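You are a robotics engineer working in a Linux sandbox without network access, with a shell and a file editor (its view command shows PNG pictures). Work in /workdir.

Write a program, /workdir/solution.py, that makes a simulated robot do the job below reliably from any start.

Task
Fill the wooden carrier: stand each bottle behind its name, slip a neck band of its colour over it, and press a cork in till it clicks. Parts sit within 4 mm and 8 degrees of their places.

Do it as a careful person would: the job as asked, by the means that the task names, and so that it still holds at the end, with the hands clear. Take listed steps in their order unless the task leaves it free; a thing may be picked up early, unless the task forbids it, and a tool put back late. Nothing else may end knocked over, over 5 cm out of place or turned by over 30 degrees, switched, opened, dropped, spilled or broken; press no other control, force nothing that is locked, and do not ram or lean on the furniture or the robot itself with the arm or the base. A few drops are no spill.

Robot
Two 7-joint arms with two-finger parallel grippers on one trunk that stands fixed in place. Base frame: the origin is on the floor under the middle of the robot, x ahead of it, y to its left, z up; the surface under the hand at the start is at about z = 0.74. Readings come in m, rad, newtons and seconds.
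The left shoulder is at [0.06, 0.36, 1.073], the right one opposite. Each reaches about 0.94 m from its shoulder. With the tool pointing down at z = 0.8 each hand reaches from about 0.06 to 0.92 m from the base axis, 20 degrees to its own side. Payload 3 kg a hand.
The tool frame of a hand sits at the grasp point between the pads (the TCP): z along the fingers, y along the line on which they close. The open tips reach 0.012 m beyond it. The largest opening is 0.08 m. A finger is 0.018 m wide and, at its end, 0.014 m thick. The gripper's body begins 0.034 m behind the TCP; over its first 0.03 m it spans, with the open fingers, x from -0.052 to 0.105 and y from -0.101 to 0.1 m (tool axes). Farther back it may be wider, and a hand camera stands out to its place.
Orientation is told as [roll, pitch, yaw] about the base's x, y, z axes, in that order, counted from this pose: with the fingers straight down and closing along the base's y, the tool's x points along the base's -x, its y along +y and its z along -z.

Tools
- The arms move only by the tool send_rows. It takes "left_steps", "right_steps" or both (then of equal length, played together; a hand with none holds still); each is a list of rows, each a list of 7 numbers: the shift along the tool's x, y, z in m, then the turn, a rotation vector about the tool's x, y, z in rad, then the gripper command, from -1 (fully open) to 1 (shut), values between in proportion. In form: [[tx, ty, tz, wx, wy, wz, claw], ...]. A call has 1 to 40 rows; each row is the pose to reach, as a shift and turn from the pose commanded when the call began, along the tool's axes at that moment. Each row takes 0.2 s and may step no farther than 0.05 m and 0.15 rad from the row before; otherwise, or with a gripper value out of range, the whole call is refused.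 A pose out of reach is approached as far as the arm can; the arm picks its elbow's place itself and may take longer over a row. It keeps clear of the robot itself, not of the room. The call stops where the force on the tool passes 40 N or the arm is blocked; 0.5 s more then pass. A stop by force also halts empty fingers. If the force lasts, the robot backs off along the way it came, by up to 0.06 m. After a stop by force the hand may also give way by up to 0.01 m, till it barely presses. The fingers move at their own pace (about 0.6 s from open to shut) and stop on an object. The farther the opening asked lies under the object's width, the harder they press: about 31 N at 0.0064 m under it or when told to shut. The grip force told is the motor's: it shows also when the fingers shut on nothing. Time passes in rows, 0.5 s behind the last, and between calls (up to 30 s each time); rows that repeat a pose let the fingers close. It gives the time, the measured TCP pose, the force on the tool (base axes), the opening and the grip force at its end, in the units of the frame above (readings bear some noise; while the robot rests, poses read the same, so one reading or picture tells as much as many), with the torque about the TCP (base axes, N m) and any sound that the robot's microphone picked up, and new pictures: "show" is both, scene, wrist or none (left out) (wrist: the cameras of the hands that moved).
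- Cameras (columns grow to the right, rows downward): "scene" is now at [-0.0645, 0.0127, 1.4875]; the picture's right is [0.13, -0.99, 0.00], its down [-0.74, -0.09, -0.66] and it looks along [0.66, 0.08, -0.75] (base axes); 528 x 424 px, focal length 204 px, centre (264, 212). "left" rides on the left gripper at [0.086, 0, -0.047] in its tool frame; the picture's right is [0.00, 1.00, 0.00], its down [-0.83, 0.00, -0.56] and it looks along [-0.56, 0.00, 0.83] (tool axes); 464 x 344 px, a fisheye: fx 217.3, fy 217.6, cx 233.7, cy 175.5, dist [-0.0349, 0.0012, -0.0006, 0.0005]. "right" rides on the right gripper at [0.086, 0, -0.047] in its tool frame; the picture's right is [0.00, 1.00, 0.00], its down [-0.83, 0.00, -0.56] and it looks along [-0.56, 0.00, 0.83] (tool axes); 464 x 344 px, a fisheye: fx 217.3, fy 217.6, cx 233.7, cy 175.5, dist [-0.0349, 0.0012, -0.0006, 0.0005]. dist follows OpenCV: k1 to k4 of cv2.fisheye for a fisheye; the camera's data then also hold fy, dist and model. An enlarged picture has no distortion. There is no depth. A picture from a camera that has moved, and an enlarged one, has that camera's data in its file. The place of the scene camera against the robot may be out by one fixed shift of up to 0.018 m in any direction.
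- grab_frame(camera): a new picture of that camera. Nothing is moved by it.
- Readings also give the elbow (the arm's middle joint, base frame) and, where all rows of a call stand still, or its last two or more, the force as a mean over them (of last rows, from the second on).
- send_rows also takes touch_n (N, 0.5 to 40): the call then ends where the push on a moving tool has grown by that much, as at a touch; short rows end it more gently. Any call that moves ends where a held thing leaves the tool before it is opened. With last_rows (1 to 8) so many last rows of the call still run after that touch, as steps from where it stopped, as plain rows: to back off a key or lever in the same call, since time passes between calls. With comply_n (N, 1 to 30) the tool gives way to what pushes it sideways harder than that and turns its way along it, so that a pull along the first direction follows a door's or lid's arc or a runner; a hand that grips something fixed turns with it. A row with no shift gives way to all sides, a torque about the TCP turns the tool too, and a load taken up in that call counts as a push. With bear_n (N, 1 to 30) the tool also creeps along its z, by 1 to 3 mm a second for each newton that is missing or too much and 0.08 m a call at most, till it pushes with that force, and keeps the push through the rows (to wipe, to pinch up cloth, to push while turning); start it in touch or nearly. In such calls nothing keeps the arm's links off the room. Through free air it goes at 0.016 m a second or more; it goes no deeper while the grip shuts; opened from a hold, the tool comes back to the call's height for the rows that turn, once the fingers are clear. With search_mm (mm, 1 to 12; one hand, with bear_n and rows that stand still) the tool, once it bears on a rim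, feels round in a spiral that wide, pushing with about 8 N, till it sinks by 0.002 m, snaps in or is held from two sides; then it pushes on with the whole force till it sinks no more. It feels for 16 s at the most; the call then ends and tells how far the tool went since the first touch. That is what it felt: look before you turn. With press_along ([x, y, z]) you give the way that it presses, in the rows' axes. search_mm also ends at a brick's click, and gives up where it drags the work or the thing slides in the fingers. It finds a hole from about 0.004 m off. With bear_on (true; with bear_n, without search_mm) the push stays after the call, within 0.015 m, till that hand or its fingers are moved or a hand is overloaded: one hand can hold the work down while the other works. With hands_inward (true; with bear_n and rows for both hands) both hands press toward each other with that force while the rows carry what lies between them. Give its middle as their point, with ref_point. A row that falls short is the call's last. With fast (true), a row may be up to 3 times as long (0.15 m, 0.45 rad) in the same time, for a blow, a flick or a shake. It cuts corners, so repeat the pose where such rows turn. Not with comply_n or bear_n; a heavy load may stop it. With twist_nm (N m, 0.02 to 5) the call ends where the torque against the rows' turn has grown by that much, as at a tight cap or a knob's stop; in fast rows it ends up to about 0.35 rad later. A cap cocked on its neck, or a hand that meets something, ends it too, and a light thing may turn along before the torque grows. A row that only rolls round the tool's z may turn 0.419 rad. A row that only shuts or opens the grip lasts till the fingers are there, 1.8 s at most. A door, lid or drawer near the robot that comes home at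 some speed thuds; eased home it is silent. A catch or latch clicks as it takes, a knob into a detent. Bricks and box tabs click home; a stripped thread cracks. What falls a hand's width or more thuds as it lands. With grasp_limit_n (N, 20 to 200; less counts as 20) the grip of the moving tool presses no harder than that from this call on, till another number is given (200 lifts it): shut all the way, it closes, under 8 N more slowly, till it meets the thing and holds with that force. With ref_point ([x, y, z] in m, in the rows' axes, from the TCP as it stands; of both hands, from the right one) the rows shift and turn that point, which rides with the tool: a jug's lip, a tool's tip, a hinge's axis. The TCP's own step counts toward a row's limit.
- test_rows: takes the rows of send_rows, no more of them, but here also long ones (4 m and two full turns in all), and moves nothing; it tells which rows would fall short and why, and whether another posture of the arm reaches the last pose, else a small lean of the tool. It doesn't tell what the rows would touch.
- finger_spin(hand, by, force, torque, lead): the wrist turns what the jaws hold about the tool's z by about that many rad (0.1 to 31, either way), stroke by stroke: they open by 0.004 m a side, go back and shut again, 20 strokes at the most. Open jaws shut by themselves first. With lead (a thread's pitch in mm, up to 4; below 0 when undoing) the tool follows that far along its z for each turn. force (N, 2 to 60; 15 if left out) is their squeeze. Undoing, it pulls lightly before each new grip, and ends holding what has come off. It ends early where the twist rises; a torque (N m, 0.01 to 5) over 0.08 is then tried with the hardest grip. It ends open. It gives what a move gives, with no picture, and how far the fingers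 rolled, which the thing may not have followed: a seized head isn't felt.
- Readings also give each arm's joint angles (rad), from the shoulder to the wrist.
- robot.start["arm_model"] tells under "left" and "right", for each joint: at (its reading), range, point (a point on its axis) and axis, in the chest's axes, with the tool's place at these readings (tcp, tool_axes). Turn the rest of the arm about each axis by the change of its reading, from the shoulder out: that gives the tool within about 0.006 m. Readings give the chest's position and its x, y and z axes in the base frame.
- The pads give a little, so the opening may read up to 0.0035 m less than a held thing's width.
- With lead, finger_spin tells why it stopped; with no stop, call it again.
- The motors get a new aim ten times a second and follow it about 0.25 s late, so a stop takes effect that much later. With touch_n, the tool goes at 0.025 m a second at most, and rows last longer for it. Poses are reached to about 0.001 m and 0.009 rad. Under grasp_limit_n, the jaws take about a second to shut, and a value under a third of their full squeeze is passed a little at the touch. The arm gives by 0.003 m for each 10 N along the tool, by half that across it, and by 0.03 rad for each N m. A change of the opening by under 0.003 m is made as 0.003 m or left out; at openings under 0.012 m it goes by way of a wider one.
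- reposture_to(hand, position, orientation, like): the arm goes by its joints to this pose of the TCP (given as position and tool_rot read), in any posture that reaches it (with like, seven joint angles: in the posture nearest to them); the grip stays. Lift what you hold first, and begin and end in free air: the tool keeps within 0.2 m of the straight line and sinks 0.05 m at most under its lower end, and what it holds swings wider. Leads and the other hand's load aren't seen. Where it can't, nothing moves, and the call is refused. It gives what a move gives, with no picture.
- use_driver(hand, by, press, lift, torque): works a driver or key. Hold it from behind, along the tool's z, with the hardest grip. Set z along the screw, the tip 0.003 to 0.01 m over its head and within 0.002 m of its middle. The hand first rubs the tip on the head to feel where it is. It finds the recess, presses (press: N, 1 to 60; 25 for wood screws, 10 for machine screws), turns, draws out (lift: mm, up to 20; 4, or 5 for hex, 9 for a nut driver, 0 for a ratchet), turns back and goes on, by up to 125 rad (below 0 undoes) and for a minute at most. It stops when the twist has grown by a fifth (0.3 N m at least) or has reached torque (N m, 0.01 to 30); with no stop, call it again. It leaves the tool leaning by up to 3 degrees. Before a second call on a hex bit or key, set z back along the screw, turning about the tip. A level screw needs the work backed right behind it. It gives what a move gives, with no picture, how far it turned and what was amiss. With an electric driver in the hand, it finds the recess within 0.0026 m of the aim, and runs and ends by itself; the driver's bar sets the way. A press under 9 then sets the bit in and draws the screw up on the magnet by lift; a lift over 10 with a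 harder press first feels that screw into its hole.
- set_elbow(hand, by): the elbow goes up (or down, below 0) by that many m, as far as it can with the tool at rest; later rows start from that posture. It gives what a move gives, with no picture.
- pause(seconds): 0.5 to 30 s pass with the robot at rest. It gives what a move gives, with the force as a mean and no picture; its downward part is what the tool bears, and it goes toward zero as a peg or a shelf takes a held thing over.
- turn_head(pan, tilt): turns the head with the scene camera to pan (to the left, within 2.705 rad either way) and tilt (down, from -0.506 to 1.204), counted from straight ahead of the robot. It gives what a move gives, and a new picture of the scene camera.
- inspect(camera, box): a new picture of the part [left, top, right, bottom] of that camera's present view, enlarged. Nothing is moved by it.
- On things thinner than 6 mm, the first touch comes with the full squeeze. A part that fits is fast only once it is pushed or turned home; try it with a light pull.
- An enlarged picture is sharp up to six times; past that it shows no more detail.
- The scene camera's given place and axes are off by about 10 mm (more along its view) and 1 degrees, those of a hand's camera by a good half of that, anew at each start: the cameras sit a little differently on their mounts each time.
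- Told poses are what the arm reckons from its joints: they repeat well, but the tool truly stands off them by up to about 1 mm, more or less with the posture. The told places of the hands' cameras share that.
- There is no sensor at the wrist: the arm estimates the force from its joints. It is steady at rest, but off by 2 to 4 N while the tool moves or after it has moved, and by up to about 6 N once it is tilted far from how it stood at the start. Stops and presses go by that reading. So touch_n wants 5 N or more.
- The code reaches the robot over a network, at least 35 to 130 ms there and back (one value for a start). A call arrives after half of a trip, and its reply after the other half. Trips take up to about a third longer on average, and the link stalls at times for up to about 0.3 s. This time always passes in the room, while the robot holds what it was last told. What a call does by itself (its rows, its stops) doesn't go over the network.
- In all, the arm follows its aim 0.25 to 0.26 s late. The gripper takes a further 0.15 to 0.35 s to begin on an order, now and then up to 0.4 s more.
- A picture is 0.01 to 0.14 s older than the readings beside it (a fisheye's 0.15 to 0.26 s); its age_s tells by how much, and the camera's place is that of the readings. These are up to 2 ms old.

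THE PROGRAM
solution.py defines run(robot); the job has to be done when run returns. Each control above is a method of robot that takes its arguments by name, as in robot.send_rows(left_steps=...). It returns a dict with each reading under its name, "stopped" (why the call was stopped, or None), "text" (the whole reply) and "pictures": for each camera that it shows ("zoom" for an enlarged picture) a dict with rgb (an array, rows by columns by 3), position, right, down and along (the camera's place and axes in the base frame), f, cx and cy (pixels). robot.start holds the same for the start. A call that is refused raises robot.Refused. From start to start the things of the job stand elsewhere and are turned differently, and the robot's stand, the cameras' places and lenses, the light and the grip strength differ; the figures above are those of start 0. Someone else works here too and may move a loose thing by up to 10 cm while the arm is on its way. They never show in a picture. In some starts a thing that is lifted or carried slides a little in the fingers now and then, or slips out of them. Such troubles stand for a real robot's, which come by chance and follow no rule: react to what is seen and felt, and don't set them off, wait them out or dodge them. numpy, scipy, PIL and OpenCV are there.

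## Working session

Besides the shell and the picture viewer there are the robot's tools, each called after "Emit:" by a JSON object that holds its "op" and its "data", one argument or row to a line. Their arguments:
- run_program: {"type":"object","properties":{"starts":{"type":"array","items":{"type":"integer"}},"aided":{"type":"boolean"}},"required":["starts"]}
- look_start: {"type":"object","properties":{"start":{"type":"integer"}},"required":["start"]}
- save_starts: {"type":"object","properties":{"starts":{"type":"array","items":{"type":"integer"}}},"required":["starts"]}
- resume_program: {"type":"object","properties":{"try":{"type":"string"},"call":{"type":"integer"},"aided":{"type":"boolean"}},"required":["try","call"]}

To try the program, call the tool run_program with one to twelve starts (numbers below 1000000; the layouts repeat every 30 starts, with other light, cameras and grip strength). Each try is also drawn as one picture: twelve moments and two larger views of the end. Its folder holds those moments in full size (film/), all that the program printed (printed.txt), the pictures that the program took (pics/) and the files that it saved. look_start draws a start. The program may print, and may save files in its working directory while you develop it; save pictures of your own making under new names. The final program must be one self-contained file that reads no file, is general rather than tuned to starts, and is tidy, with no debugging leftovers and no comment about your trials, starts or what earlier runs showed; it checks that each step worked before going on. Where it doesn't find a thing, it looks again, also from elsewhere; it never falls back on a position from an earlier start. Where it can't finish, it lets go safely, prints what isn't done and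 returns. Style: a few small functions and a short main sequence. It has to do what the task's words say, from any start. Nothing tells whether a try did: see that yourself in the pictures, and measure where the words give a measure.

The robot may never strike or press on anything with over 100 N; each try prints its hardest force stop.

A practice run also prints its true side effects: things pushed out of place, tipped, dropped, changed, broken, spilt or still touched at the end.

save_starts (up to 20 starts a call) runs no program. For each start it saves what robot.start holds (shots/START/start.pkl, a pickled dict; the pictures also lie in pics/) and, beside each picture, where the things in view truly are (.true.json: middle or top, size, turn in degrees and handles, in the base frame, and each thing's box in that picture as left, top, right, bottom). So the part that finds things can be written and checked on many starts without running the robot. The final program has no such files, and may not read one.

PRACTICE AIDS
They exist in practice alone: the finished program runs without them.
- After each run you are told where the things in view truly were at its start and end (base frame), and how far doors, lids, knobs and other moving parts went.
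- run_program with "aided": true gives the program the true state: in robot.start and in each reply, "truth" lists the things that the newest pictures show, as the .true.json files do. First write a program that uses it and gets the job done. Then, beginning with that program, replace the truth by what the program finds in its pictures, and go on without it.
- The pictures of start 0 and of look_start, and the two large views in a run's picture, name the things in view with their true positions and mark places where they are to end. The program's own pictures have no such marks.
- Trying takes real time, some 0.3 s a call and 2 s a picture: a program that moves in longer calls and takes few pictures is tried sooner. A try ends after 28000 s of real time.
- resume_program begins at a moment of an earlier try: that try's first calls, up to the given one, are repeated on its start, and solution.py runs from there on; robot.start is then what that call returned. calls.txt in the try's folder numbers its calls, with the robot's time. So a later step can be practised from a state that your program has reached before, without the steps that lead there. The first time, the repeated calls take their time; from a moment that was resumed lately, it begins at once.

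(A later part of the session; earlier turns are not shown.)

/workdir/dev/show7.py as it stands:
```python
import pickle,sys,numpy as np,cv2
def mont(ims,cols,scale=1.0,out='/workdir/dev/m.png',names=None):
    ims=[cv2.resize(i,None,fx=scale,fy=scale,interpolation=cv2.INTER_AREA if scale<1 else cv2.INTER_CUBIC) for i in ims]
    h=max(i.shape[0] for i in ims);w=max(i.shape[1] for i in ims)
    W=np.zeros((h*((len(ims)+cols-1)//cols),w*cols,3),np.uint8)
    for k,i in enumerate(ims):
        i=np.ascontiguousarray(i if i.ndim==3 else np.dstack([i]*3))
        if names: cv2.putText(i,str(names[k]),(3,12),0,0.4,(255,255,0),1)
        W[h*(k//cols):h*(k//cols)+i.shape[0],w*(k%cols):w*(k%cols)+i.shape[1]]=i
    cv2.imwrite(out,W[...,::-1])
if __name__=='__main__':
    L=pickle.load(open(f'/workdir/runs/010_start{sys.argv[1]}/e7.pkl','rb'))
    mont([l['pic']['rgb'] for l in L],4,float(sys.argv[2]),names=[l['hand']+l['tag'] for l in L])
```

```bash
cd /workdir; cat src/e_job.py; cat dev/hook.py dev/build.sh dev/_drop.py
```

```text
# ---------------------------------------------------------------- the bench as it is known

OVERVIEWS = ((0.7, 0.1), (0.6, -0.1), (0.6, 0.3), (0.8, -0.2), (0.8, 0.3))
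TILES = ((0.08, 0.02), (0.08, 0.24), (-0.2, 0.24), (-0.2, 0.02),                # from the carrier
         (0.08, -0.18), (0.05, -0.4), (-0.2, -0.4), (-0.2, -0.18))
SPOTS = np.array(list(product(np.arange(0.39, 0.53, 0.01), np.arange(-0.4, 0.47, 0.01), [TABLE])))
STEPS = list(product((BOTTLE, BAND, CORK), SLOTS))


class Bench:
    """The arms and all that has been seen."""

    def __init__(self, robot):
        self.arms = [Arm(robot, "left"), Arm(robot, "right")]
        self.busy = self.arms[1]
        self.troubles = (Setback, robot.Refused)
        self.carrier = self.rack = self.card = None
        self.tiles = []         # points to look at, so that the whole work area is seen
        self.names = {}         # paint of each column's name plate
        self.loose = []         # parts on the table
        self.home = set()       # (kind, slot) of the parts that are in place
        self.tried = set()      # the same, of those that have been on their way there

    def supposing(self, **changes):
        other = copy(self)
        vars(other).update(changes)
        return other

    def use(self, arm):
        """Gives this arm the bench to itself."""
        if arm is not self.busy:
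            self.busy.park()
        self.busy = arm
        return arm

    def seated(self, kind, slot):
        paint = "cork" if kind is CORK else self.names[slot[1]]
        return Part(kind, paint, slot_point(self.carrier, slot, kind.seat), UP)

    def obstacles(self, without=None):
        """Everything in the hand's way, but for one part or what stands in one slot."""
        found = [block(self.carrier, 0, 0, CARRIER_HALF, DECK)]
        found += [block(self.carrier, 0, left, (CARRIER_HALF[0], 0.006), DECK + 0.009) for left in (-0.112, 0.112)]
        found += [block(self.rack, 0, 0, RACK_HALF, RACK_TOP)] if self.rack else []
        found += [block(self.card, 0.1, 0, (0.1, CARD_HALF), TABLE + 0.27, lean=0.57)] if self.card else []
        parts = [part for part in self.loose if part is not without]
        parts += [self.seated(kind, slot) for kind, slot in self.home if slot != without]
        return found + [column for part in parts for column in columns(part)]

    def on_open_table(self, point):
        behind_card = self.card and np.all(np.abs(self.card.local(point) - [0.3, 0, 0])[:2] < (0.3, CARD_HALF + 0.03))
        return not behind_card and np.any(np.abs(self.carrier.local(point))[:2] > CARRIER_HALF)

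    def note(self, view):
        """Adds the parts in a picture to the loose ones."""
        stacks = [circles(slot_point(self.carrier, slot, FLOOR), UP, ((24, 36), (24, 80), (18, 136)))[0]
                  for kind, slot in self.home if kind is BOTTLE]
        self.loose = distinct(self.loose + find_parts(view, stacks, self.on_open_table))

    def known(self, kind, paint, score=SURE):
        return [part for part in self.loose if part.kind is kind and part.paint == paint and part.score > score]

    def free_spot(self, arm, near, footprint=np.zeros((1, 3))):
        """A place in the arm's easy reach and close to near, with the most room around the footprint."""
        spots = SPOTS[(np.linalg.norm((SPOTS - arm.shoulder)[:, :2], axis=1) < 0.68)
                      & (SPOTS[:, 0] + footprint[:, 0].min() > 0.34)]
        room = np.minimum(clearance(spots[:, None] + footprint, self.obstacles()).min(axis=1), 0.09)
        return spots[np.argmax(room - 0.05 * np.linalg.norm(spots - near, axis=1))]


def distinct(parts):
    """Of several sightings of one part, the best."""
    kept = []
    for part in sorted(parts, key=lambda part: -part.score - 0.1 * part.standing):
        if not any(np.hypot(*(part.middle - other.middle)[:2]) < 0.7 * (part.kind.radius + other.kind.radius)
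                   + 0.01 * (part.score < SURE) for other in kept):
            kept.append(part)
    return kept


def find_carrier(bench, arm):
    """Looks from above, at the carrier's last place first."""
    last = [(bench.carrier.x, bench.carrier.y)] if bench.carrier else []
    for x, y in last + list(OVERVIEWS):
        view = arm.visit(np.array([x, y, DECK]), 0.42, 0.25, tilt=-0.3)
        carrier, score = locate([view], "wood", DECK, carrier_stencil, 0.16)
        if score > (0.3 if bench.home else 0.55):
            bench.carrier = carrier
            return
    raise Setback("the carrier is not to be seen")


def measure_carrier(bench, arm, point):
    """Finds the carrier's exact place by its slots around the point, and returns the picture."""
    view = arm.look(point, 0.1)
    bottles = {slot: bench.seated(kind, slot) for kind, slot in bench.home if kind is BOTTLE}
    carrier, score = track_carrier(view, bench.carrier, bottles)
    if score < 0.45:
        find_carrier(bench, arm)
        raise Setback("the carrier is not where it was")
    bench.carrier = carrier
    return view


def calibrate_camera(bench, arm):
    """Calibrates the arm's camera on four views of the carrier, and reads the names in these."""
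    for swing in (0.9, 0.7, 1.1):
        find_carrier(bench, arm)
        views = [arm.visit(bench.carrier.at(0, 0, DECK), distance, 0.12, twist)
                 for distance, twist in ((0.27, swing), (0.14, swing), (0.14, -swing), (0.27, -swing))]
        mount, carrier, score = calibrate(views, bench.carrier)
        if score > 0.8:
            arm.mount, bench.carrier = mount, carrier
            return views
    raise Setback(f"the {arm.side} camera could not be calibrated")


def read_names(carrier, views):
    """The paint of each column: that of the frame around its name on the carrier's front."""
    def amount(column, paint):
        wall = np.array([[carrier.at(-0.075, column * HOLE_PITCH + left, z) for left in np.linspace(-0.03, 0.03, 40)]
                         for z in np.linspace(TABLE + 0.01, DECK - 0.003, 20)])
        return sum(view.sample(view.paint(paint), wall).mean() for view in views)

    amounts = {(column, paint): amount(column, paint) for column in (-1, 0, 1) for paint in COLOURS}
    order = max(permutations(COLOURS), key=lambda paints: sum(amounts[pair] for pair in zip((-1, 0, 1), paints)))
    return dict(zip((-1, 0, 1), order))


def survey(bench):
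    """Calibrates both cameras and finds the carrier, its names, the rack, the card and the parts."""
    views = []
    for index, arm in enumerate(bench.arms):
        fronts = calibrate_camera(bench, bench.use(arm))
        bench.names = bench.names or read_names(bench.carrier, fronts)
        bench.tiles = bench.tiles or [np.array([bench.carrier.x + x, bench.carrier.y + y, TABLE]) for x, y in TILES]
        views += [arm.visit(point, 0.45, 0.215) for point in bench.tiles[4 * index:4 * index + 4]]
    rack, score = locate(views, "rack", RACK_TOP, rack_stencil, 0.12)
    bench.rack = rack if score > 0.3 else None
    card, score = locate(views, "white", TABLE, card_stencil, 0.23, beyond=bench.carrier.x)
    bench.card = card if score > 0.2 else None
    for view in views:
        bench.note(view)
    return True


def search(bench, kind, paint, count=1, rounds=3):
    """Looks the table over until so many such parts show, each round from other sides and farther out."""
    middle = np.mean(bench.tiles, axis=0)
    for spread, twist in ((1.0, 0.7), (1.3, -0.7), (1.6, 0.0))[:rounds]:
        points = [np.maximum(middle + spread * (tile - middle), (0.42, -1, 0)) for tile in bench.tiles]
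        while points and len(bench.known(kind, paint)) < count:
            point = points.pop(np.argmin(np.linalg.norm(points - bench.busy.pose[0], axis=1)))
            arm = min(bench.arms, key=lambda arm: np.linalg.norm(point - arm.shoulder) - 0.1 * (arm is bench.busy))
            with suppress(Setback):
                bench.note(bench.use(arm).visit(point, 0.45, 0.215, twist))


# ---------------------------------------------------------------- taking

CRAMPED = 9.5           # a plan that costs more has little room or reach to spare


@dataclass
class Plan:
    cost: float
    arm: Arm = None
    part: Part = None
    pose: tuple = None      # of the grasp
    direct: bool = False    # else the part is first stood on a free spot and taken anew


def best_plan(bench, parts, slot=None, cramped=False):
    """The easiest way to take one of the parts to the slot or, failing that, to a free spot."""
    best, at_slot = Plan(np.inf), bench.obstacles(without=slot)
    spots = {arm: bench.free_spot(arm, parts[0].foot) for arm in bench.arms}
    for tilt, part, arm in product(TILTS, parts, bench.arms):
        base = 3 * abs(tilt) + 0.7 * (arm is not bench.busy) + cramped
        around = bench.obstacles(without=part)
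        for poses in grasps(part, tilt, cramped) if base < best.cost else ():
            cost, pose = easiest(arm, *poses, part.kind.opening, around)
            if base + cost < best.cost:
                held = in_tool(part, pose)
                options = [(way_to_rest(arm, held, spots[arm], around)[0], False)]
                if slot and part.standing and abs(tilt) < 0.45 and not cramped:
                    options += [(way_to_put(arm, held, bench.seated(part.kind, slot).foot, at_slot)[0], True)]
                more, direct = min(options)
                if base + cost + more < best.cost:
                    best = Plan(base + cost + more, arm, part, pose, direct)
    if best.cost > CRAMPED and not cramped:
        return min(best, best_plan(bench, parts, slot, True), key=lambda plan: plan.cost)
    return best


def confirm(bench, plan):
    """Looks at the part and its surroundings, since they may have been moved: from a second side
    too, unless it plainly stands there. Returns the part as it is now."""
    arm, part = bench.use(plan.arm), plan.part
    arm.opening, twist = part.kind.opening, arm.twist(*plan.pose)
    bench.loose.remove(part)
    for swing in (0, -1.5 * np.sign(twist + 0.78 * arm.sign)):
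        bench.note(arm.visit(part.middle, 0.3, 0.14, twist + swing, -0.08))
        seen = [other for other in bench.known(part.kind, part.paint, 0)
                if np.linalg.norm(other.middle - part.middle) < 0.02]
        if seen and seen[0].standing and seen[0].score > (0.85 if part.kind is CORK else SURE):
            break
    if not seen:
        raise Setback(f"the {part.kind.name} is not where it was")
    return seen[0]


def take(bench, parts, slot=None):
    """Grasps the handiest of the parts, and returns the plan for it."""
    plan = best_plan(bench, parts, slot)
    plan = plan if plan.arm is None else best_plan(bench, [confirm(bench, plan)], slot)
    if plan.arm is None:
        bench.loose = [part for part in bench.loose if part not in parts]
        raise Setback(f"no hand can get at the {parts[0].kind.name}")
    arm, part, (position, rotation) = bench.use(plan.arm), plan.part, plan.pose
    arm.opening = part.kind.opening
    arm.travel((position + 0.04 * UP, rotation))
    seen = proven(arm.look(part.middle, 2.5 * part.kind.radius), part)
    shift = seen.foot - part.foot
    if seen.score < 0.45:
        raise Setback(f"the {part.kind.name} is not where it was")
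    arm.failed.append(plan.pose)
    if arm.move((position + shift + 0.03 * UP, rotation), (position + shift, rotation), step=0.005, touch=7):
        raise Setback(f"the hand touched something on its way to the {part.kind.name}")
    held = centred(in_tool(seen, arm.pose))
    arm.set_fingers(0)
    arm.held = held
    check_grip(arm)
    arm.failed.pop()
    bench.loose.remove(part)
    return plan


def centred(held):
    """The part as the closing fingers shift it."""
    return replace(held, foot=held.foot - held.at(held.kind.grip) * [0, 1, 0])


def has_hold(arm):
    return arm.held is not None and abs(arm.width - arm.held.kind.width) < 0.004


def check_grip(arm):
    if not has_hold(arm):
        raise Setback(f"the {arm.held.kind.name} is not in the fingers")


def measure_held(arm):
    """Finds how the part sits in the fingers now."""
    check_grip(arm)
    held, pose = arm.held, arm.pose
    view = arm.look(in_base(held, pose).middle, 2.2 * held.kind.radius)
    view.eye, view.axes = (view.eye - pose[0]) @ pose[1], pose[1].T @ view.axes
    view.strip = 0.012 if held.kind is not BOTTLE else np.inf       # the rest is in the pads' shadow
    grip, down = held.kind.grip, -UP @ pose[1]
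    fits = [refine(view, held, IN_HAND, grip)]
    if fits[0].score < 0.7:     # it may have slid down, or turned as well
        for drop in np.arange(0.003, 0.02, 0.003):
            fits.append(refine(view, replace(held, foot=held.foot + drop * down), SLID, grip))
        for angle in np.radians([0, 10, -10, 20, -20, 32, -32, 45, -45]):
            axis = turn([0, angle, 0]) @ held.axis
            guess = slide(view, replace(held, foot=held.at(grip) - grip * axis, axis=axis), 0.012)
            fits.append(refine(view, centred(guess), TURNED, grip))
    fit = max(fits, key=lambda fit: fit.score - 0.6 * np.linalg.norm(fit.axis - held.axis)
              - 30 * np.linalg.norm(np.cross(fit.at(grip) - held.at(grip), down)))
    if fit.score > 0.4:
        view.strip = np.inf
        arm.held = replace(refine(view, fit, SIDEWAYS), score=fit.score)


# ---------------------------------------------------------------- placing

HOVER = 0.018
NUDGES = [np.zeros(3)] * 2 + list(spin(np.radians([90, 270, 210, 30, 330, 150])) @ [0.002, 0, 0])


def holding_at(arm, point, z, rotation=None):
    """The pose that has the held part upright, its foot over the point at height z."""
    rotation = righted(arm.held, arm.pose[1] if rotation is None else rotation)
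    return np.r_[point[:2], z] - rotation @ arm.held.foot, rotation


def carry(arm, way, height):
    """Brings the held part to that height over the pose of a way to put it, and returns the pose."""
    cost, pose = way
    if cost == np.inf:
        raise Setback(f"there is no room to put the {arm.held.kind.name} down as it is held")
    arm.travel((pose[0] + height * UP, pose[1]), hanging=np.linalg.norm(arm.held.foot) + 0.005)
    return pose


def hover(bench, arm, slot):
    kind = arm.held.kind
    way = way_to_put(arm, arm.held, bench.seated(kind, slot).foot, bench.obstacles(without=slot))
    carry(arm, way, kind.entry + HOVER - kind.seat)


def lower(arm, target):
    """Lowers the held part over the target until it touches, and tells whether it went in."""
    kind = arm.held.kind
    arm.move(*(holding_at(arm, target, z) for z in (kind.entry + 0.005, kind.seat - 0.003)), step=0.005, touch=7)
    check_grip(arm)
    return in_base(arm.held, arm.pose).foot[2] < kind.seat + 0.01


def let_go(arm):
    arm.set_fingers(arm.held.kind.opening)
    arm.held = None
    arm.rise(arm.pose[0][2] + 0.04, settle=3)


def set_down(bench, arm):
    """Puts the held part on a free spot of the table, as near upright as it can be."""
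    spot = bench.free_spot(arm, arm.pose[0])
    for _ in range(3):
        axis = arm.held.axis
        position, rotation = carry(arm, way_to_rest(arm, arm.held, spot, bench.obstacles()), 0.04)
        measure_held(arm)
        if np.linalg.norm(arm.held.axis - axis) < 0.07:
            break
    arm.move((position + 0.03 * UP, rotation), (position - 0.006 * UP, rotation), step=0.005, touch=7)
    check_grip(arm)
    bench.loose.append(replace(in_base(arm.held, (position, rotation)), score=0.6))
    let_go(arm)


def line_up(bench, arm, slot):
    """Measures the held part and its slot until the one hangs straight over the other."""
    kind = arm.held.kind
    for _ in range(3):
        view = measure_carrier(bench, arm, slot_point(bench.carrier, slot, DECK + 0.015))
        bottle = bench.seated(BOTTLE, slot)
        fit = bottle if kind is BOTTLE else refine(view, bottle, IN_HOLE)
        target = fit.foot if fit.score > 0.5 else bottle.foot
        measure_held(arm)
        part, lean = in_base(arm.held, arm.pose), np.arccos(np.clip(-arm.held.axis[2], -1, 1))
        if np.hypot(*(part.foot - target)[:2]) < 0.002 and np.hypot(*part.axis[:2]) < 0.035:
            break
        if lean > 0.55:
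            raise Setback(f"the {kind.name} has turned in the fingers")
        if np.hypot(*part.axis[:2]) > 0.1:
            hover(bench, arm, slot)
        else:
            arm.move(holding_at(arm, target, kind.entry + HOVER), step=0.01, settle=3)
    return target


def insert(bench, arm, slot):
    """Brings the held part home. Where it catches on the rim, it is lifted and aimed again."""
    kind = arm.held.kind
    bench.tried.add((kind, slot))
    hover(bench, arm, slot)
    for nudge in NUDGES:
        target = line_up(bench, arm, slot)
        if lower(arm, target + nudge):
            break
        arm.move(holding_at(arm, target, kind.entry + HOVER), step=0.01, settle=3)
    else:
        raise Setback(f"the {kind.name} does not go into its place")
    let_go(arm)
    part = bench.seated(kind, slot)
    if not shows(arm.look(part.middle, 0.045), part):
        raise Setback(f"the {kind.name} does not show in its place")


def shows(view, part):
    fit = refine(view, part, ON_NECK if part.kind is CORK else IN_HOLE)
    return fit.score > 0.5 and np.linalg.norm(fit.foot - part.foot) < 0.006


def press(bench, arm, slot):
    """Presses on the cork's head with the shut fingertips until it clicks."""
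    cork, around = bench.seated(CORK, slot), bench.obstacles(without=slot)
    ways = {tilt: easiest(arm, *grasps(cork, tilt)[0], 0, around) for tilt in TILTS[:9]}
    cost, pose = ways[min(ways, key=lambda tilt: ways[tilt][0] + 3 * abs(tilt))]
    if cost == np.inf:
        raise Setback("there is no room to press the cork")
    rotation, arm.opening = pose[1], 0
    top = cork.at(0.028) - 0.012 * rotation[:, 2]
    arm.travel((top + 0.04 * UP, rotation), settle=0)
    arm.move((top + 0.025 * UP, rotation), (top + 0.006 * UP, rotation), step=0.005, touch=7)
    for force in (25, 32, 37):
        arm.move((top - 0.03 * UP, rotation), step=0.003, touch=force)
        if "snap" in str(arm.reading.get("heard")):
            return arm.rise(top[2] + 0.03)
    raise Setback("the cork does not click")


def shift_carrier(bench, arm, goal):
    """Lifts the empty carrier by the wood between its middle holes, and stands it at the goal."""
    web, arm.opening = bench.carrier.at(0, 0, DECK - 0.004), 0.036
    rotation = attitude(bench.carrier.yaw - arm.sign * np.pi / 2, 0)
    bench.use(arm).travel((web + 0.05 * UP, rotation))
    measure_carrier(bench, arm, web)
    web, there = bench.carrier.at(0, 0, DECK - 0.004), goal.at(0, 0, DECK - 0.004)
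    if arm.move((web + 0.02 * UP, rotation), (web, rotation), step=0.005, touch=7):
        raise Setback("the fingers do not get into the carrier's holes")
    arm.set_fingers(0)
    try:
        if abs(arm.width - (HOLE_PITCH - 2 * HOLE_RADIUS)) > 0.004:
            raise Setback("the carrier is not in the fingers")
        arm.travel((there + 0.02 * UP, rotation), hanging=0.045)
        bench.carrier = replace(goal, yaw=bench.carrier.yaw)
    finally:
        arm.move((np.r_[arm.pose[0][:2], web[2] - 0.006], rotation), step=0.005, touch=8)
        arm.set_fingers(0.036)
    arm.rise(web[2] + 0.05, settle=3)
    measure_carrier(bench, arm, there)
    return True


# ---------------------------------------------------------------- the job

def recover(bench):
    """After a setback: puts down what is held, gets the hand clear, and looks for what was lost."""
    arm = bench.busy
    for _ in range(2):
        with suppress(*bench.troubles):
            if has_hold(arm):
                set_down(bench, arm)
    with suppress(*bench.troubles):
        if has_hold(arm):
            arm.move((np.r_[arm.pose[0][:2], TABLE], arm.pose[1]), step=0.005, touch=7)
        lost, arm.held = arm.held, None
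        arm.set_fingers(arm.opening or min(arm.width + 0.016, FULL_OPENING))
        arm.rise(CLEAR + 0.05)
        if lost:
            bench.note(arm.visit(np.r_[arm.pose[0][:2], TABLE], 0.4, 0.2))


def persist(bench, step, *arguments, tries=12):
    """Repeats a step until it tells that it is through, with a recovery after every setback."""
    for _ in range(tries):
        try:
            if step(bench, *arguments):
                return True
        except bench.troubles as setback:
            print(f"Setback: {setback}")
            recover(bench)
    return False


def clear_behind(bench, place):
    """Moves to a free spot one cork that the hand could not get at with the carrier standing
    filled at its place; if the carrier is in the way even now, it is stood aside first."""
    search(bench, CORK, "cork", count=len(SLOTS), rounds=1)
    for cork in bench.known(CORK, "cork"):
        later = best_plan(bench.supposing(carrier=place, home=STEPS), [cork]).cost
        now = best_plan(bench, [cork]).cost if later > 6.5 else later
        if now > CRAMPED + 1.5 and not moved(bench.carrier, place):
            arm = nearest_arm(bench, place.at(0, 0, DECK))
            footprint = np.array(list(product(np.linspace(-1, 1, 5), np.linspace(-1, 1, 7), [0]))) * (*CARRIER_HALF, 0)
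            aside = Frame(*bench.free_spot(arm, place.at(0, 0, TABLE), footprint @ spin(-place.yaw))[:2], place.yaw)
            if best_plan(bench.supposing(carrier=aside), [cork]).cost < now - 1:
                return not shift_carrier(bench, arm, aside)
        if now < np.inf and later > min(now + 0.4, CRAMPED):
            return set_down(bench, take(bench, [cork]).arm)
    return True


def moved(frame, place):
    return np.hypot(frame.x - place.x, frame.y - place.y) > 0.12


def nearest_arm(bench, point):
    return min(bench.arms, key=lambda arm: np.linalg.norm(point - arm.shoulder))


def bring(bench, kind, slot):
    """Takes one part from the table to its place, or to a free spot from where it can get there."""
    part = bench.seated(kind, slot)
    if not ((kind, slot) in bench.tried and got_home(bench, part)):
        search(bench, kind, part.paint)
        parts = bench.known(kind, part.paint) or bench.known(kind, part.paint, 0)
        if not parts:
            return True
        if not take(bench, parts, slot).direct:
            return set_down(bench, bench.busy)
        insert(bench, bench.busy, slot)
    if kind is CORK:
        press(bench, bench.busy, slot)
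    bench.home.add((kind, slot))
    return True


def got_home(bench, part):
    """Whether the part is in its place after all, seen from one side or the other."""
    arm = bench.use(nearest_arm(bench, part.foot))
    return any(shows(arm.visit(part.middle, 0.2, 0.045, twist), part) for twist in (0.6, -0.6))


def run(robot):
    bench = Bench(robot)
    if persist(bench, survey, tries=2):
        place = bench.carrier
        persist(bench, clear_behind, place)
        if moved(bench.carrier, place):
            persist(bench, shift_carrier, nearest_arm(bench, place.at(0, 0, DECK)), place, tries=4)
        for index, (kind, slot) in enumerate(STEPS):
            if kind is BOTTLE or STEPS[index - len(SLOTS)] in bench.home:
                persist(bench, bring, kind, slot)
    with suppress(*bench.troubles):
        bench.busy.park()
    for kind, (row, column) in (step for step in STEPS if step not in bench.home):
        print(f"Not done: the {kind.name} in the {'rear' if row > 0 else 'front'} row, "
              f"{('right', 'middle', 'left')[column + 1]} hole.")


# ======== dev hook
import pickle as _pk, sys as _sys, time as _time, traceback as _tb
_F=open('log.txt','w'); _LOOKS=[]; _T=[0.0]; _B=[None]; _N=[0]
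def _log(*a): print('%6.1f'%_T[0],*a,file=_F,flush=True)
def _mm(v): return np.round(np.asarray(v,float)*1e3,1).tolist()
def _pp(p): return 'None' if p is None else '%s/%s foot%s ax%s s%.2f'%(p.kind.name,p.paint,_mm(p.foot),np.round(np.degrees(p.axis[:2]),1).tolist()+[round(float(p.axis[2]),1)],p.score)
def _ser(p): return None if p is None else (p.kind.name,p.paint,p.foot.copy(),p.axis.copy(),p.score)
def _state():
    b=_B[0]; f=lambda x:x and astuple(x)
    return dict(carrier=f(b.carrier),rack=f(b.rack),card=f(b.card),names=dict(b.names),loose=[_ser(p) for p in b.loose],home=[(k.name,s) for k,s in b.home])
def _safe(f,*a):
    try: f(*a)
    except Exception as e: _log('HOOKERR',repr(e))
def _wrap(owner,name,after=None,before=None):
    fn=owner[name] if isinstance(owner,dict) else getattr(owner,name)
    def w(*a,**k):
        if before: _safe(before,*a)
        r=fn(*a,**k)
        if after: _safe(after,r,*a)
        return r
    owner.__setitem__(name,w) if isinstance(owner,dict) else setattr(owner,name,w)
def _who():
    return [f.name for f in _tb.extract_stack() if f.name not in('w','<lambda>','_who','<listcomp>') and not f.name.startswith('_')][::-1]
def _sent(r,arm,rows,**k):
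    d=arm.reading; _T[0]=d['time_s']; _N[0]+=1; p,R=arm.pose
    extra=[l[:250] for l in d['text'].split('\n') if 'joints allow' not in l and not l.startswith(('left_','right_','chest','head ','time','stops so','truth','stopped in row')) and l.strip()]
    st=d['stopped'] or ''
    _log(' #%d'%_N[0],arm.side[0],[w for w in _who() if w not in('move','send','travel')][0],len(rows),_mm(p),'tw%.0f tl%.0f'%(np.degrees(arm.twist(p,R)),np.degrees(np.arcsin(-R[2,0]))),'F',d[arm.side+'_ft_force'],'w',arm.width,'TOUCH' if 'as much as was asked' in st else st[:150],*extra)
def _looked(v,arm,point,radius):
    _N[0]+=1
    _LOOKS.append(dict(n=_N[0],who=_who()[:3],side=arm.side,pic={k:x for k,x in v.picture.items() if k!='rgb'},png=cv2.imencode('.png',v.picture['rgb'])[1],grey=arm.grey,mount=arm.mount.copy(),pose=arm.pose,point=point,held=_ser(arm.held),state=_state()))
    _log(' #%d'%_N[0],'look',len(_LOOKS)-1,_who()[:2])
_G=globals()
_wrap(Arm,'send',_sent); _wrap(Arm,'look',_looked)
_wrap(Bench,'__init__',lambda r,b,robot:_B.__setitem__(0,b))
_wrap(_G,'calibrate',lambda r,*a:_log('calib',_mm(r[0]),_mm(astuple(r[1])),round(r[2],2)))
_wrap(_G,'locate',lambda r,*a:_log('locate',a[1],_mm(astuple(r[0])),round(r[1],2)))
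_wrap(_G,'survey',lambda r,b:(_log('names',b.names),[_log('  ',_pp(p)) for p in b.loose],_pk.dump(_state(),open('survey.pkl','wb'))))
_wrap(_G,'best_plan',lambda r,b,parts,slot=None,*a:_who()[0]!='best_plan' and (slot or r.cost>6.5) and _log('plan',slot,'cost %.2f'%r.cost,r.arm and r.arm.side,_pp(r.part),r.arm and 'tw%.0f tl%.0f'%(np.degrees(r.arm.twist(*r.pose)),np.degrees(np.arcsin(-r.pose[1][2,0]))),r.direct))
_wrap(_G,'proven',lambda r,v,p,*a:'take' in _who()[:1] and _log('seen',_pp(r),'d',_mm(r.foot-p.foot)))
_wrap(_G,'refine',lambda r,v,p,*a:_who()[0] in('line_up','shows') and _log('refine',_who()[0],_pp(r),'d',_mm(r.foot-p.foot)))
_H=[None]
_wrap(_G,'measure_held',lambda r,arm:_log('refine measure_held',_pp(arm.held) if arm.held is not _H[0] else 'NOFIT s0.00','d',_mm(arm.held.foot-_H[0].foot)),lambda arm:_H.__setitem__(0,arm.held))
_wrap(_G,'track_carrier',lambda r,v,c,b:_log('track',_mm(np.subtract(astuple(r[0]),astuple(c))),round(r[1],2)))
_wrap(_G,'lower',lambda r,arm,pt,*a,**k:_log('LOWERED',arm.held.kind.name,'over seat',_mm(in_base(arm.held,arm.pose).foot[2]-arm.held.kind.seat),'off',_mm((in_base(arm.held,arm.pose).foot-pt)[:2])))
_wrap(_G,'way_to_rest',lambda r,arm,held,*a:_who()[0]=='set_down' and _log('rest cost %.1f'%r[0],_pp(held),r[1] and _pp(in_base(held,r[1]))))
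_wrap(_G,'bring',before=lambda b,k,s:_log('=== BRING',k.name,s))
_wrap(Setback,'__init__',before=lambda s,*a:_log('SETBACK',*a))
_run=run
def run(robot):
    t0=_time.process_time()
    try: _run(robot)
    except BaseException:
        _log(_tb.format_exc()); print('CRASH',_tb.format_exc().splitlines()[-1][:150])
    finally:
        _pk.dump(_LOOKS,open('looks.pkl','wb')); _log('END cpu',round(_time.process_time()-t0,1))
#!/bin/bash
cd /workdir; cat src/[a-e]_*.py > solution.py
[ "$1" = final ] || cat dev/hook.py >> solution.py
[ -n "$2" ] && cat $2 >> solution.py
python3 -m py_compile solution.py && wc -l solution.py
_send=Arm.send; _D={'n':0,'at':None}
def _dropping(arm,rows,**k):
    if _D['at'] is None:
        rng=np.random.default_rng(int(abs(arm.robot.start['left_position'][0]*1e4+arm.robot.start['right_position'][1]*1e5))+_SEED)
        _D['at']=sorted(int(rng.uniform(a,b)) for a,b in _SPANS)
    if arm.held is None or arm.opening or len(rows)<2 or not has_hold(arm): return _send(arm,rows,**k)
    if not _D['at'] or _D['n']+len(rows)<=_D['at'][0]:
        _D['n']+=len(rows); return _send(arm,rows,**k)
    m=max(_D['at'].pop(0)-_D['n'],1); _D['n']+=m
    _send(arm,rows[:m],**k)
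    if arm.reading['stopped']: return
    arm.set_fingers(arm.held.kind.opening); arm.set_fingers(0)
    _log('DROP',arm.held.kind.name,_mm(arm.pose[0])); print('DROP',arm.held.kind.name,np.round(arm.pose[0],2))
    arm.reading['stopped']='emulated slip'
Arm.send=_dropping
_SEED=0; _SPANS=((0,200),(200,400),(420,520),(520,620))
```

View /workdir/start0/pics/000_scene.png

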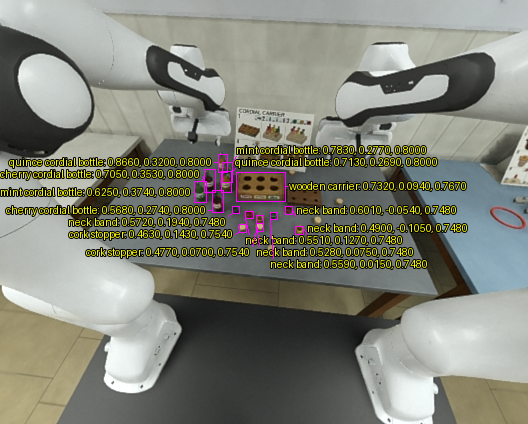

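```bash
cd /workdir; cat dev/lib.py dev/t1.py dev/t6.py dev/v4.py dev/sum.py; ls runs | tail -30; ls dev
```

```text
import sys,pickle,time,glob
sys.path.insert(0,'/workdir/dev')
from show7 import mont
for _f in sorted(glob.glob('/workdir/src/[a-e]_*.py')): exec(compile(open(_f).read(),_f,'exec'))
np.set_printoptions(suppress=True,linewidth=200,precision=4)
def draw(view,part,im,col=(0,255,255),text=True):
    pts=part_edges(view,part,0.001)[0]
    for u in view.pixels(pts): cv2.circle(im,tuple(np.round(u).astype(int).tolist()),0,col,-1)
    if text: cv2.putText(im,'%s%.2f'%(part.kind.name[:2],part.score),tuple(view.pixels(part.middle).astype(int).tolist()),0,.4,(255,255,255))
import json,os,re
KINDS={k.name:k for k in (BOTTLE,BAND,CORK)}
def part_of(t): return None if t is None else Part(KINDS[t[0]],*t[1:])
class FakeRobot: Refused=KeyError; start=pickle.load(open('/workdir/shots/0/start.pkl','rb'))
def bench_of(st):
    b=Bench(FakeRobot); f=lambda x:x and Frame(*x)
    b.carrier,b.rack,b.card=f(st['carrier']),f(st['rack']),f(st['card']); b.names=st['names']; b.loose=[part_of(t) for t in st['loose']]; b.home={(KINDS[k],s) for k,s in st['home']}
    b.busy=b.arms[0]; return b
def looks(run): return pickle.load(open(f'/workdir/runs/{run}/looks.pkl','rb'))
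def view_of(l): return View(dict(l['pic'],rgb=cv2.imdecode(l['png'],1)),l['grey'],l['mount'])
def pp(p): return 'None' if p is None else '%s/%s %s ax%s s%.2f'%(p.kind.name,p.paint,(p.foot*1e3).round(1).tolist(),np.degrees(p.axis[:2]).round(1).tolist(),p.score)
def recal(L):
    for side in('left','right'):
        cal=[view_of(l) for l in L if l['side']==side and 'calibrate_camera'==l['who'][1]]
        m=calibrate(cal,Frame(*L[25]['state']['carrier']))[0]
        for l in L:
            if l['side']==side: l['mount']=m
    return L
from lib import *
from multiprocessing import Pool
def job(run):
    out=[]
    for i,l in enumerate(looks(run)):
        if l['who'][0]=='take' or (l['who'][0]=='visit' and l['who'][1] in('confirm','survey','search','<listcomp>')):
            v=view_of(l); b=bench_of(l['state'])
            if b.carrier is None: continue
            if b.card is None: b.card=bench_of(looks(run)[-1]['state']).card
            b.loose=[]
            for p in b.note(v):
                if p.axis[2]<0.9: out.append('%s %d %s %s'%(run,i,l['who'][0],pp(p)))
    return out
with Pool(2) as P:
    for o in P.map(job,sys.argv[1:]): print(*o,sep='\n')
from lib import *
run=sys.argv[1]; L=looks(run)
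for i in map(int,sys.argv[2].split(',')):
    l=L[i]; v=view_of(l); print(i,l['who'])
    for p in find_parts(v): print('   ',pp(p),round(p.axis[2],2))
from lib import *
# usage: run:idx ...
ims=[];names=[]
for a in sys.argv[3:]:
    run,idx=a.split(':'); L=looks(run)
    for i in map(int,idx.split(',')):
        l=L[i]; v=view_of(l); im=v.picture['rgb'].copy()
        if l['who'][0] in('visit','take'):
            for p in find_parts(v): draw(v,p,im)
        ims.append(im); names.append('%s:%d %s'%(run,i,l['who'][0]))
mont(ims,int(sys.argv[1]),float(sys.argv[2]),names=names)
import sys,re,glob,ast
for d in sorted(sum([glob.glob(f'/workdir/runs/{a}*') for a in sys.argv[1:]],[])):
    print('==',d.split('/')[-1])
    for l in open(d+'/log.txt'):
        l=l.rstrip()
        if 'refine measure_held' in l:
            dd=ast.literal_eval(l.split(' d ')[1]); s=float(re.search(r' s([\d.]+) d',l)[1])
            if max(map(abs,dd))>2.5 or s<0.6: print(l[:130])
        elif 'LOWERED' in l:
            z=float(l.split()[5])
            if abs(z)>2.5 and z>-50: print(l)
        elif 'refine shows' in l:
            if float(re.search(r' s([\d.]+) d',l)[1])<0.6: print(l[:130])
        elif any(k in l for k in('SETBACK','Error','thud','fell','left the','END')): print(l[:200])
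021_start33
021_start45
021_start47
021_start49
022_start30
022_start34
022_start37
022_start39
022_start40
022_start46
022_start61
022_start62
022_start63
022_start75
022_start77
022_start79
023_start34
023_start39
023_start75
024_start34
024_start39
024_start75
025_start34
025_start37
026_start31
026_start32
026_start33
026_start45
026_start47
026_start49
_drop.py
_e.py
_extra.py
_off.py
a1.py
ba1.py
base.py
build.sh
c7.py
c8.py
c9.py
cal1.pkl
cal11.pkl
cal13.pkl
cal14.pkl
cal2.pkl
cal5.pkl
cal7.pkl
cal8.pkl
e1.py
e10.py
e11.py
e2.py
e3.py
e4.py
e5.py
e6.py
e7.py
e8.py
e9.py
ed.py
fit1.py
geo.py
geo2.py
h1.py
hook.py
layouts.pkl
lib.py
m.png
m1.png
map.py
meas.py
mont.py
o1.txt
o2.txt
only_survey.py
p1.py
p2.py
p3.py
restore.py
show7.py
sum.py
summ.py
t1.py
t2.py
t3.py
t4.py
t5.py
t6.py
t7.py
t8.py
v1.py
v10.py
v11.py
v2.py
v3.py
v4.py
v5.py
v6.py
v7.py
v8.py
v9.py
```

```bash
cd /workdir; for s in 32 45 47; do echo == $s; grep -n "DROP\|SETBACK" -A0 runs/026_start$s/log.txt | cut -c1-120 | head -12; grep "recover" runs/026_start$s/log.txt | grep look | cut -c1-80; done
```

```text
== 32
156: 195.3 DROP bottle [579.3, 307.0, 1017.2]
157: 195.3 SETBACK emulated slip
--
269: 374.7 SETBACK the band is not where it was
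--
285: 393.8 DROP band [545.2, 113.3, 927.6]
286: 393.8 SETBACK emulated slip
--
369: 487.5 SETBACK the band is not where it was
--
461: 591.6 DROP cork [679.5, 200.5, 913.7]
462: 591.6 SETBACK emulated slip
 200.2  #102 look 38 ['visit', 'recover']
 398.6  #203 look 79 ['visit', 'recover']
 596.9  #311 look 118 ['visit', 'recover']
== 45
162: 189.9 DROP bottle [619.8, 98.3, 1016.8]
163: 189.9 SETBACK emulated slip
--
246: 267.5 DROP band [688.0, 99.7, 879.1]
247: 267.5 SETBACK the band is not in the fingers
--
442: 480.0 DROP cork [640.5, -2.7, 936.1]
443: 480.0 SETBACK emulated slip
--
569: 684.2 SETBACK no hand can get at the cork
--
626: 806.6 SETBACK no hand can get at the cork
 194.8  #104 look 40 ['visit', 'recover']
 272.3  #154 look 60 ['visit', 'recover']
 484.9  #276 look 101 ['visit', 'recover']
== 47
157: 197.6 DROP bottle [672.4, 266.3, 901.3]
158: 197.6 SETBACK the bottle is not in the fingers
--
265: 312.1 DROP band [671.1, 197.3, 906.2]
266: 312.1 SETBACK emulated slip
--
483: 563.5 DROP cork [673.6, 131.0, 901.9]
--
502: 571.0 SETBACK the cork does not go into its place
--
505: 573.1 SETBACK stopped in row 9 (left hand): the held thing left the tool; the commanded pose is now the measured on
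--
 202.6  #103 look 38 ['visit', 'recover']
 317.1  #170 look 62 ['visit', 'recover']
 577.9  #327 look 129 ['visit', 'recover']
 609.4  #344 look 134 ['visit', 'recover']
```

```bash
cd /workdir/dev; python3 v4.py 3 1.0 026_start32:38,118 026_start45:101,40 026_start47:62,134; python3 -c "
from PIL import Image; print(Image.open('m.png').size)"
```

```text
(1392, 928)
```

View /workdir/dev/m.png

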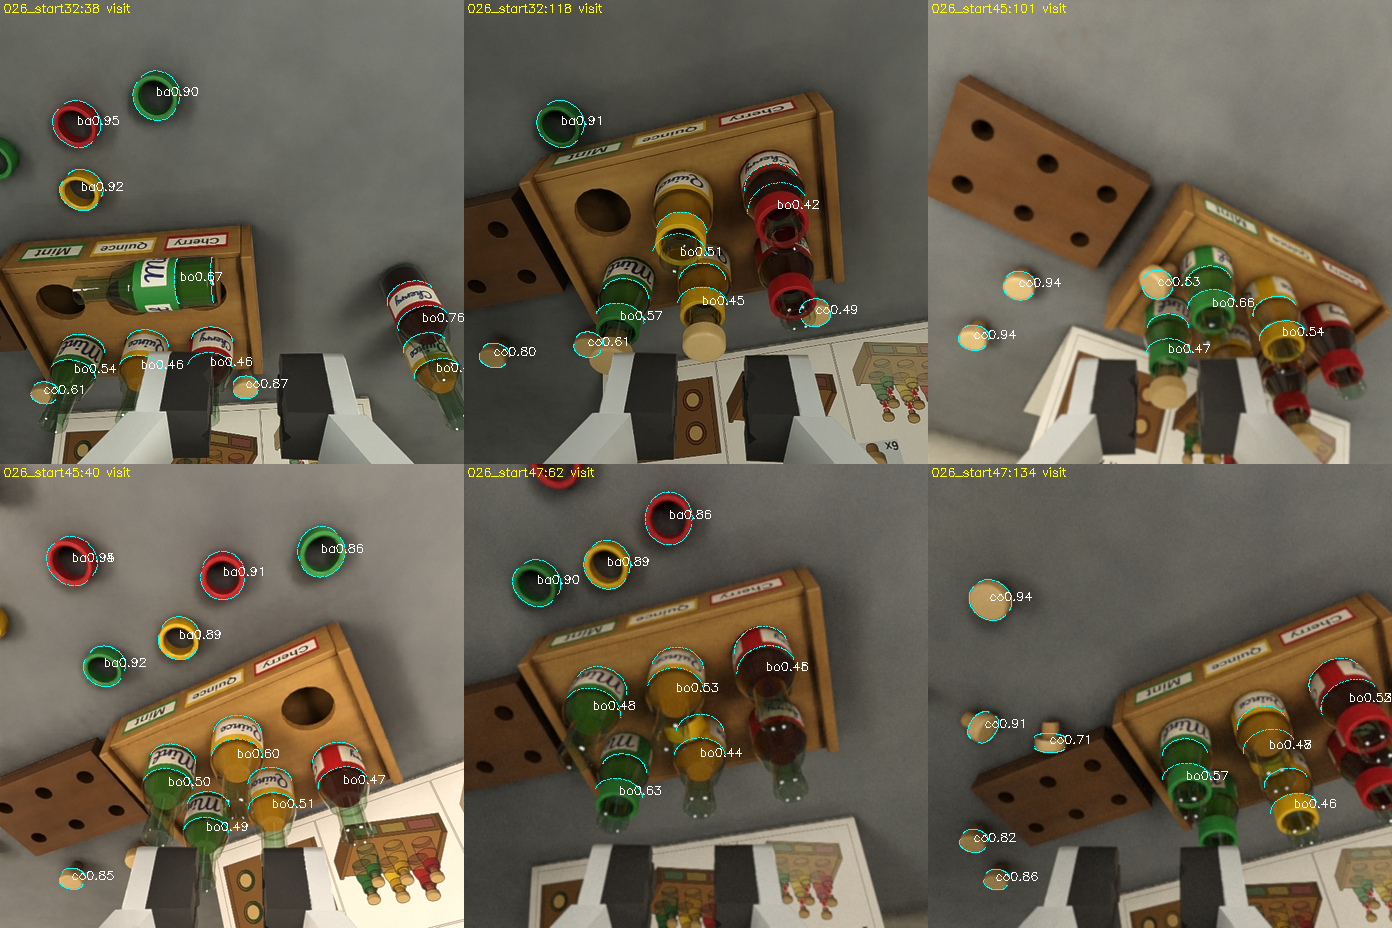

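```bash
cd /workdir; for d in runs/*/; do if [ -f $d/log.txt ] && ! grep -q DROP $d/log.txt; then r=$(grep -n "left the tool\|not in the fingers" $d/log.txt | cut -c1-170); [ -n "$r" ] && echo "$d" && echo "$r" && grep -B14 "left the tool" $d/log.txt | grep "BRING\|plan" | cut -c1-100 | tail -1; fi; done; ls runs | wc -l; for d in runs/*/; do [ -f $d/log.txt ] && ! grep -q DROP $d/log.txt && grep -c "LOWERED" $d/log.txt; done | awk '{s+=$1; n+=($1>=17)} END {print s, n}'
```

```text
runs/022_start34/
97: 129.1  #57 l carry 36 [824.6, 127.7, 936.1] tw-170 tl-12 F [0.7, 0.3, 4.1] w 0.0 stopped in row 8 (left hand): the held thing left the tool; the commanded pose is now
 119.4 plan None cost 7.20 left cork/cork foot[843.7, 132.3, 740.0] ax[0.0, -0.0, 1.0] s0.94 tw-179 
runs/022_start39/
501: 566.2  #311 l carry 40 [499.3, -180.8, 803.4] tw-76 tl-48 F [-0.1, -1.3, 0.2] w 0.0183 stopped in row 39 (left hand): the held thing left the tool; the commanded pos
 547.4 plan (-0.5, 1) cost 6.97 left cork/cork foot[590.3, -188.9, 746.6] ax[-52.2, -3.8, 0.4] s0.93
runs/024_start39/
402: 446.9  #247 l carry 18 [612.2, 257.6, 935.8] tw-6 tl-0 F [-1.7, -0.9, 0.4] w 0.0 stopped in row 10 (left hand): the held thing left the tool; the commanded pose is n
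403: 446.9 SETBACK stopped in row 10 (left hand): the held thing left the tool; the commanded pose is now the measured one
 436.6 plan (0.5, 1) cost 0.11 left cork/cork foot[529.6, 381.1, 740.0] ax[0.0, 0.0, 1.0] s0.97 tw-3
89
711 32
```

```bash
cd /workdir; ls -d runs/*start11 runs/*start41 runs/*start71 2>/dev/null; for d in runs/*start11 runs/*start41; do echo $d; grep -h "cork/cork" $d/log.txt | grep -v "refine\|seen\|rest" | head -14 | cut -c1-130; cat $d/printed.txt | head; done; sed -n 1,40p dev/geo2.py
```

```text
runs/010_start11
runs/018_start11
runs/020_start41
runs/010_start11
right t 2.2 p [ 0.3991 -0.4503  1.0995] err mm [-0.9 -0.3 -0.5] rot [ 0.004 -0.002  0.002] F [0.1, 0.7, 0.8] w 0.08 g 0.0 stop 
left t 4.2 p [0.545  0.1626 1.1052] err mm [-0.4 -0.2  0. ] rot [ 0.    -0.004  0.004] F [-1.2, 1.7, 0.7] w 0.08 g 0.2 stop 
left t 7.0 p [0.6521 0.1127 0.9613] err mm [-0.1 -0.  -1. ] rot [ 0.003  0.002 -0.004] F [-1.1, -1.1, -0.5] w 0.08 g 0.1 stop 
left t 9.9 p [0.5976 0.1848 0.9356] err mm [-0.2  0.2  0.6] rot [0.002 0.    0.005] F [0.0, -0.6, 0.4] w 0.08 g 0.0 stop 
left t 12.7 p [0.6838 0.2098 0.9617] err mm [-0.3 -0.8 -0.6] rot [-0.005  0.004 -0.003] F [-0.4, -0.9, 0.6] w 0.08 g 0.0 stop 
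left t 15.6 p [0.6475 0.2124 1.0903] err mm [0.  0.7 0.1] rot [ 0.001 -0.004 -0.004] F [-0.9, -0.7, -1.3] w 0.08 g 0.0 stop 
left t 17.8 p [0.6435 0.3999 1.0896] err mm [-0.2  0.  -0.6] rot [-0.005  0.003 -0.003] F [-0.4, 0.5, 0.6] w 0.08 g 0.0 stop 
left t 20.3 p [0.3841 0.3933 1.0902] err mm [-0.1 -1.5  0. ] rot [ 0.    -0.004  0.005] F [-1.8, 0.7, 0.2] w 0.08 g 0.0 stop 
left t 22.3 p [0.3922 0.2278 1.0896] err mm [-0.6 -0.4 -0.6] rot [0.    0.001 0.002] F [-0.5, 0.9, -1.6] w 0.08 g 0.0 stop 
left t 24.0 p [0.401  0.4503 1.101 ] err mm [1.  0.3 1. ] rot [-0.005  0.003 -0.004] F [-1.0, -0.7, 0.0] w 0.08 g 0.1 stop 
runs/018_start11
  70.9    cork/cork foot[560.0, -164.4, 740.0] ax[0.0, 0.0, 1.0] s0.96
  70.9    cork/cork foot[833.9, -24.9, 740.0] ax[0.0, -0.0, 1.0] s0.89
  70.9    cork/cork foot[850.1, 96.5, 740.0] ax[0.0, 0.0, 1.0] s0.85
  70.9    cork/cork foot[391.3, -66.3, 740.0] ax[-0.0, -0.0, 1.0] s0.81
  70.9    cork/cork foot[739.0, -179.9, 746.6] ax[-3.8, -52.2, 0.4] s0.95
  70.9    cork/cork foot[444.6, -43.8, 740.0] ax[0.0, -0.0, 1.0] s0.79
  70.9 plan None cost 5.02 right cork/cork foot[560.0, -164.4, 740.0] ax[0.0, 0.0, 1.0] s0.96 tw1 tl-0 False
  70.9 plan None cost 5.02 right cork/cork foot[560.0, -164.4, 740.0] ax[0.0, 0.0, 1.0] s0.96 tw1 tl-0 False
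  70.9 plan None cost 7.86 right cork/cork foot[833.9, -24.9, 740.0] ax[0.0, -0.0, 1.0] s0.89 tw44 tl33 False
  70.9 plan None cost 7.73 right cork/cork foot[833.9, -24.9, 740.0] ax[0.0, -0.0, 1.0] s0.89 tw149 tl-24 False
  70.9 plan None cost 10.52 left cork/cork foot[850.1, 96.5, 740.0] ax[0.0, 0.0, 1.0] s0.85 tw-140 tl-21 False
  70.9 plan None cost 10.52 left cork/cork foot[850.1, 96.5, 740.0] ax[0.0, 0.0, 1.0] s0.85 tw-140 tl-21 False
  92.1 plan None cost 9.94 left cork/cork foot[851.5, 96.4, 740.0] ax[0.0, -0.0, 1.0] s0.92 tw-140 tl-21 False
  98.2 plan None cost 5.18 left cork/cork foot[391.3, -66.3, 740.0] ax[-0.0, -0.0, 1.0] s0.81 tw30 tl-0 False
cork: the cork is not where it was
cork: the cork is not where it was
cork: the carrier is not to be seen
cork: no hand can get at the part
cork: no hand can get at the part
cork: no hand can get at the part
cork: no hand can get at the part
cork: no hand can get at the part
cork: no hand can get at the part
cork: no hand can get at the part
runs/020_start41
  73.2    cork/cork foot[560.7, -163.3, 740.0] ax[0.0, 0.0, 1.0] s0.97
  73.2    cork/cork foot[392.3, -64.6, 740.0] ax[0.0, 0.0, 1.0] s0.94
  73.2    cork/cork foot[445.7, -42.1, 740.0] ax[0.0, 0.0, 1.0] s0.93
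  73.2    cork/cork foot[851.1, 94.0, 740.0] ax[0.0, -0.0, 1.0] s0.93
  73.2    cork/cork foot[834.3, -24.9, 740.0] ax[0.0, 0.0, 1.0] s0.91
  73.2    cork/cork foot[741.5, -179.7, 746.6] ax[-5.5, -52.0, 0.4] s0.96
  73.2 plan None cost 11.18 left cork/cork foot[851.1, 94.0, 740.0] ax[0.0, -0.0, 1.0] s0.93 tw-143 tl-21 False
  73.2 plan None cost 8.04 left cork/cork foot[851.1, 94.0, 740.0] ax[0.0, -0.0, 1.0] s0.93 tw41 tl33 False
 106.2 plan None cost 7.34 left cork/cork foot[851.1, 94.0, 740.0] ax[0.0, -0.0, 1.0] s0.93 tw41 tl33 False
 106.2 plan None cost 7.34 left cork/cork foot[851.1, 94.0, 740.0] ax[0.0, -0.0, 1.0] s0.93 tw41 tl33 False
 113.6 plan None cost 7.34 left cork/cork foot[850.8, 94.4, 740.0] ax[0.0, 0.0, 1.0] s0.97 tw41 tl33 False
 134.1 plan None cost 8.47 right cork/cork foot[833.6, -26.9, 740.0] ax[0.0, -0.0, 1.0] s0.97 tw44 tl33 False
 134.1 plan None cost 7.44 left cork/cork foot[833.6, -26.9, 740.0] ax[0.0, -0.0, 1.0] s0.97 tw-3 tl33 False
 134.1 plan None cost 7.52 right cork/cork foot[741.5, -179.7, 746.6] ax[-5.5, -52.0, 0.4] s0.96 tw71 tl18 False
Setback: the cork is not where it was
Setback: the cork is not where it was
import numpy as np, cv2, pickle
from scipy.spatial.transform import Rotation as Rot
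from scipy.optimize import least_squares
from scipy.ndimage import map_coordinates
class Cam:
    def __init__(s,pic,d=np.zeros(6),fs=1.0):
        A=np.array([pic['right'],pic['down'],pic['along']]).T
        U,_,Vt=np.linalg.svd(A); A=U@Vt
        s.c=np.array(pic['position'])+A@d[:3]; s.A=A@Rot.from_rotvec(d[3:6]).as_matrix()
        s.f=pic['f']*fs; s.o=np.array([pic['cx'],pic['cy']])-0.5; s.rgb=pic['rgb']
    def px(s,P):
        v=(np.asarray(P)-s.c)@s.A
        return v[...,:2]/v[...,2:]*s.f+s.o
    def ray(s,u):
        u=(np.asarray(u,float)-s.o)/s.f
        return np.concatenate([u,np.ones_like(u[...,:1])],-1)@s.A.T
    def at(s,u,z):
        r=s.ray(u); return s.c+r*((z-s.c[2])/r[...,2:])
def sample(img,u):
    u=np.asarray(u,np.float32); sh=u.shape[:-1]
    o=cv2.remap(img,u[...,0].reshape(-1,sh[-1]),u[...,1].reshape(-1,sh[-1]),cv2.INTER_LINEAR,borderMode=cv2.BORDER_REPLICATE)
    return o.reshape(sh+img.shape[2:])
def arcs(base,axis,eye,rims,frac=0.95):
    e=eye-base; u=e-axis*(e@axis); dd=np.linalg.norm(u); u/=dd; v=np.cross(axis,u)
    P=[];N=[]
    for r,z,s in rims:
        a=np.linspace(-1,1,41)*np.arccos(r/dd)*frac
        rad=np.cos(a)[:,None]*u+np.sin(a)[:,None]*v
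        p=base+r*rad+z*axis; t=np.cross(axis,rad); n=np.cross(t,eye-p); n/=np.linalg.norm(n,axis=1)[:,None]
        n*=np.sign(n@axis)[:,None]*s
        P.append(p);N.append(n)
    return np.vstack(P),np.vstack(N)
def edges(cam,F,P,N,reach):
    t=np.linspace(-reach,reach,41)
    U=cam.px(P[:,None]+t[:,None]*N[:,None]); v=sample(F,U)
    g=v[:,:-2]-v[:,2:]; k=np.clip(g.argmax(1),1,g.shape[1]-2); i=np.arange(len(k))
    a,b,c=g[i,k-1],g[i,k],g[i,k+1]
    off=t[k+1]+(t[1]-t[0])*np.clip(0.5*(a-c)/np.minimum(a-2*b+c,-1e-6),-1,1)
    return off,b
def fitb(cam,base,free,rims):grep: runs/010_start11/log.txt: No such file or directory
```

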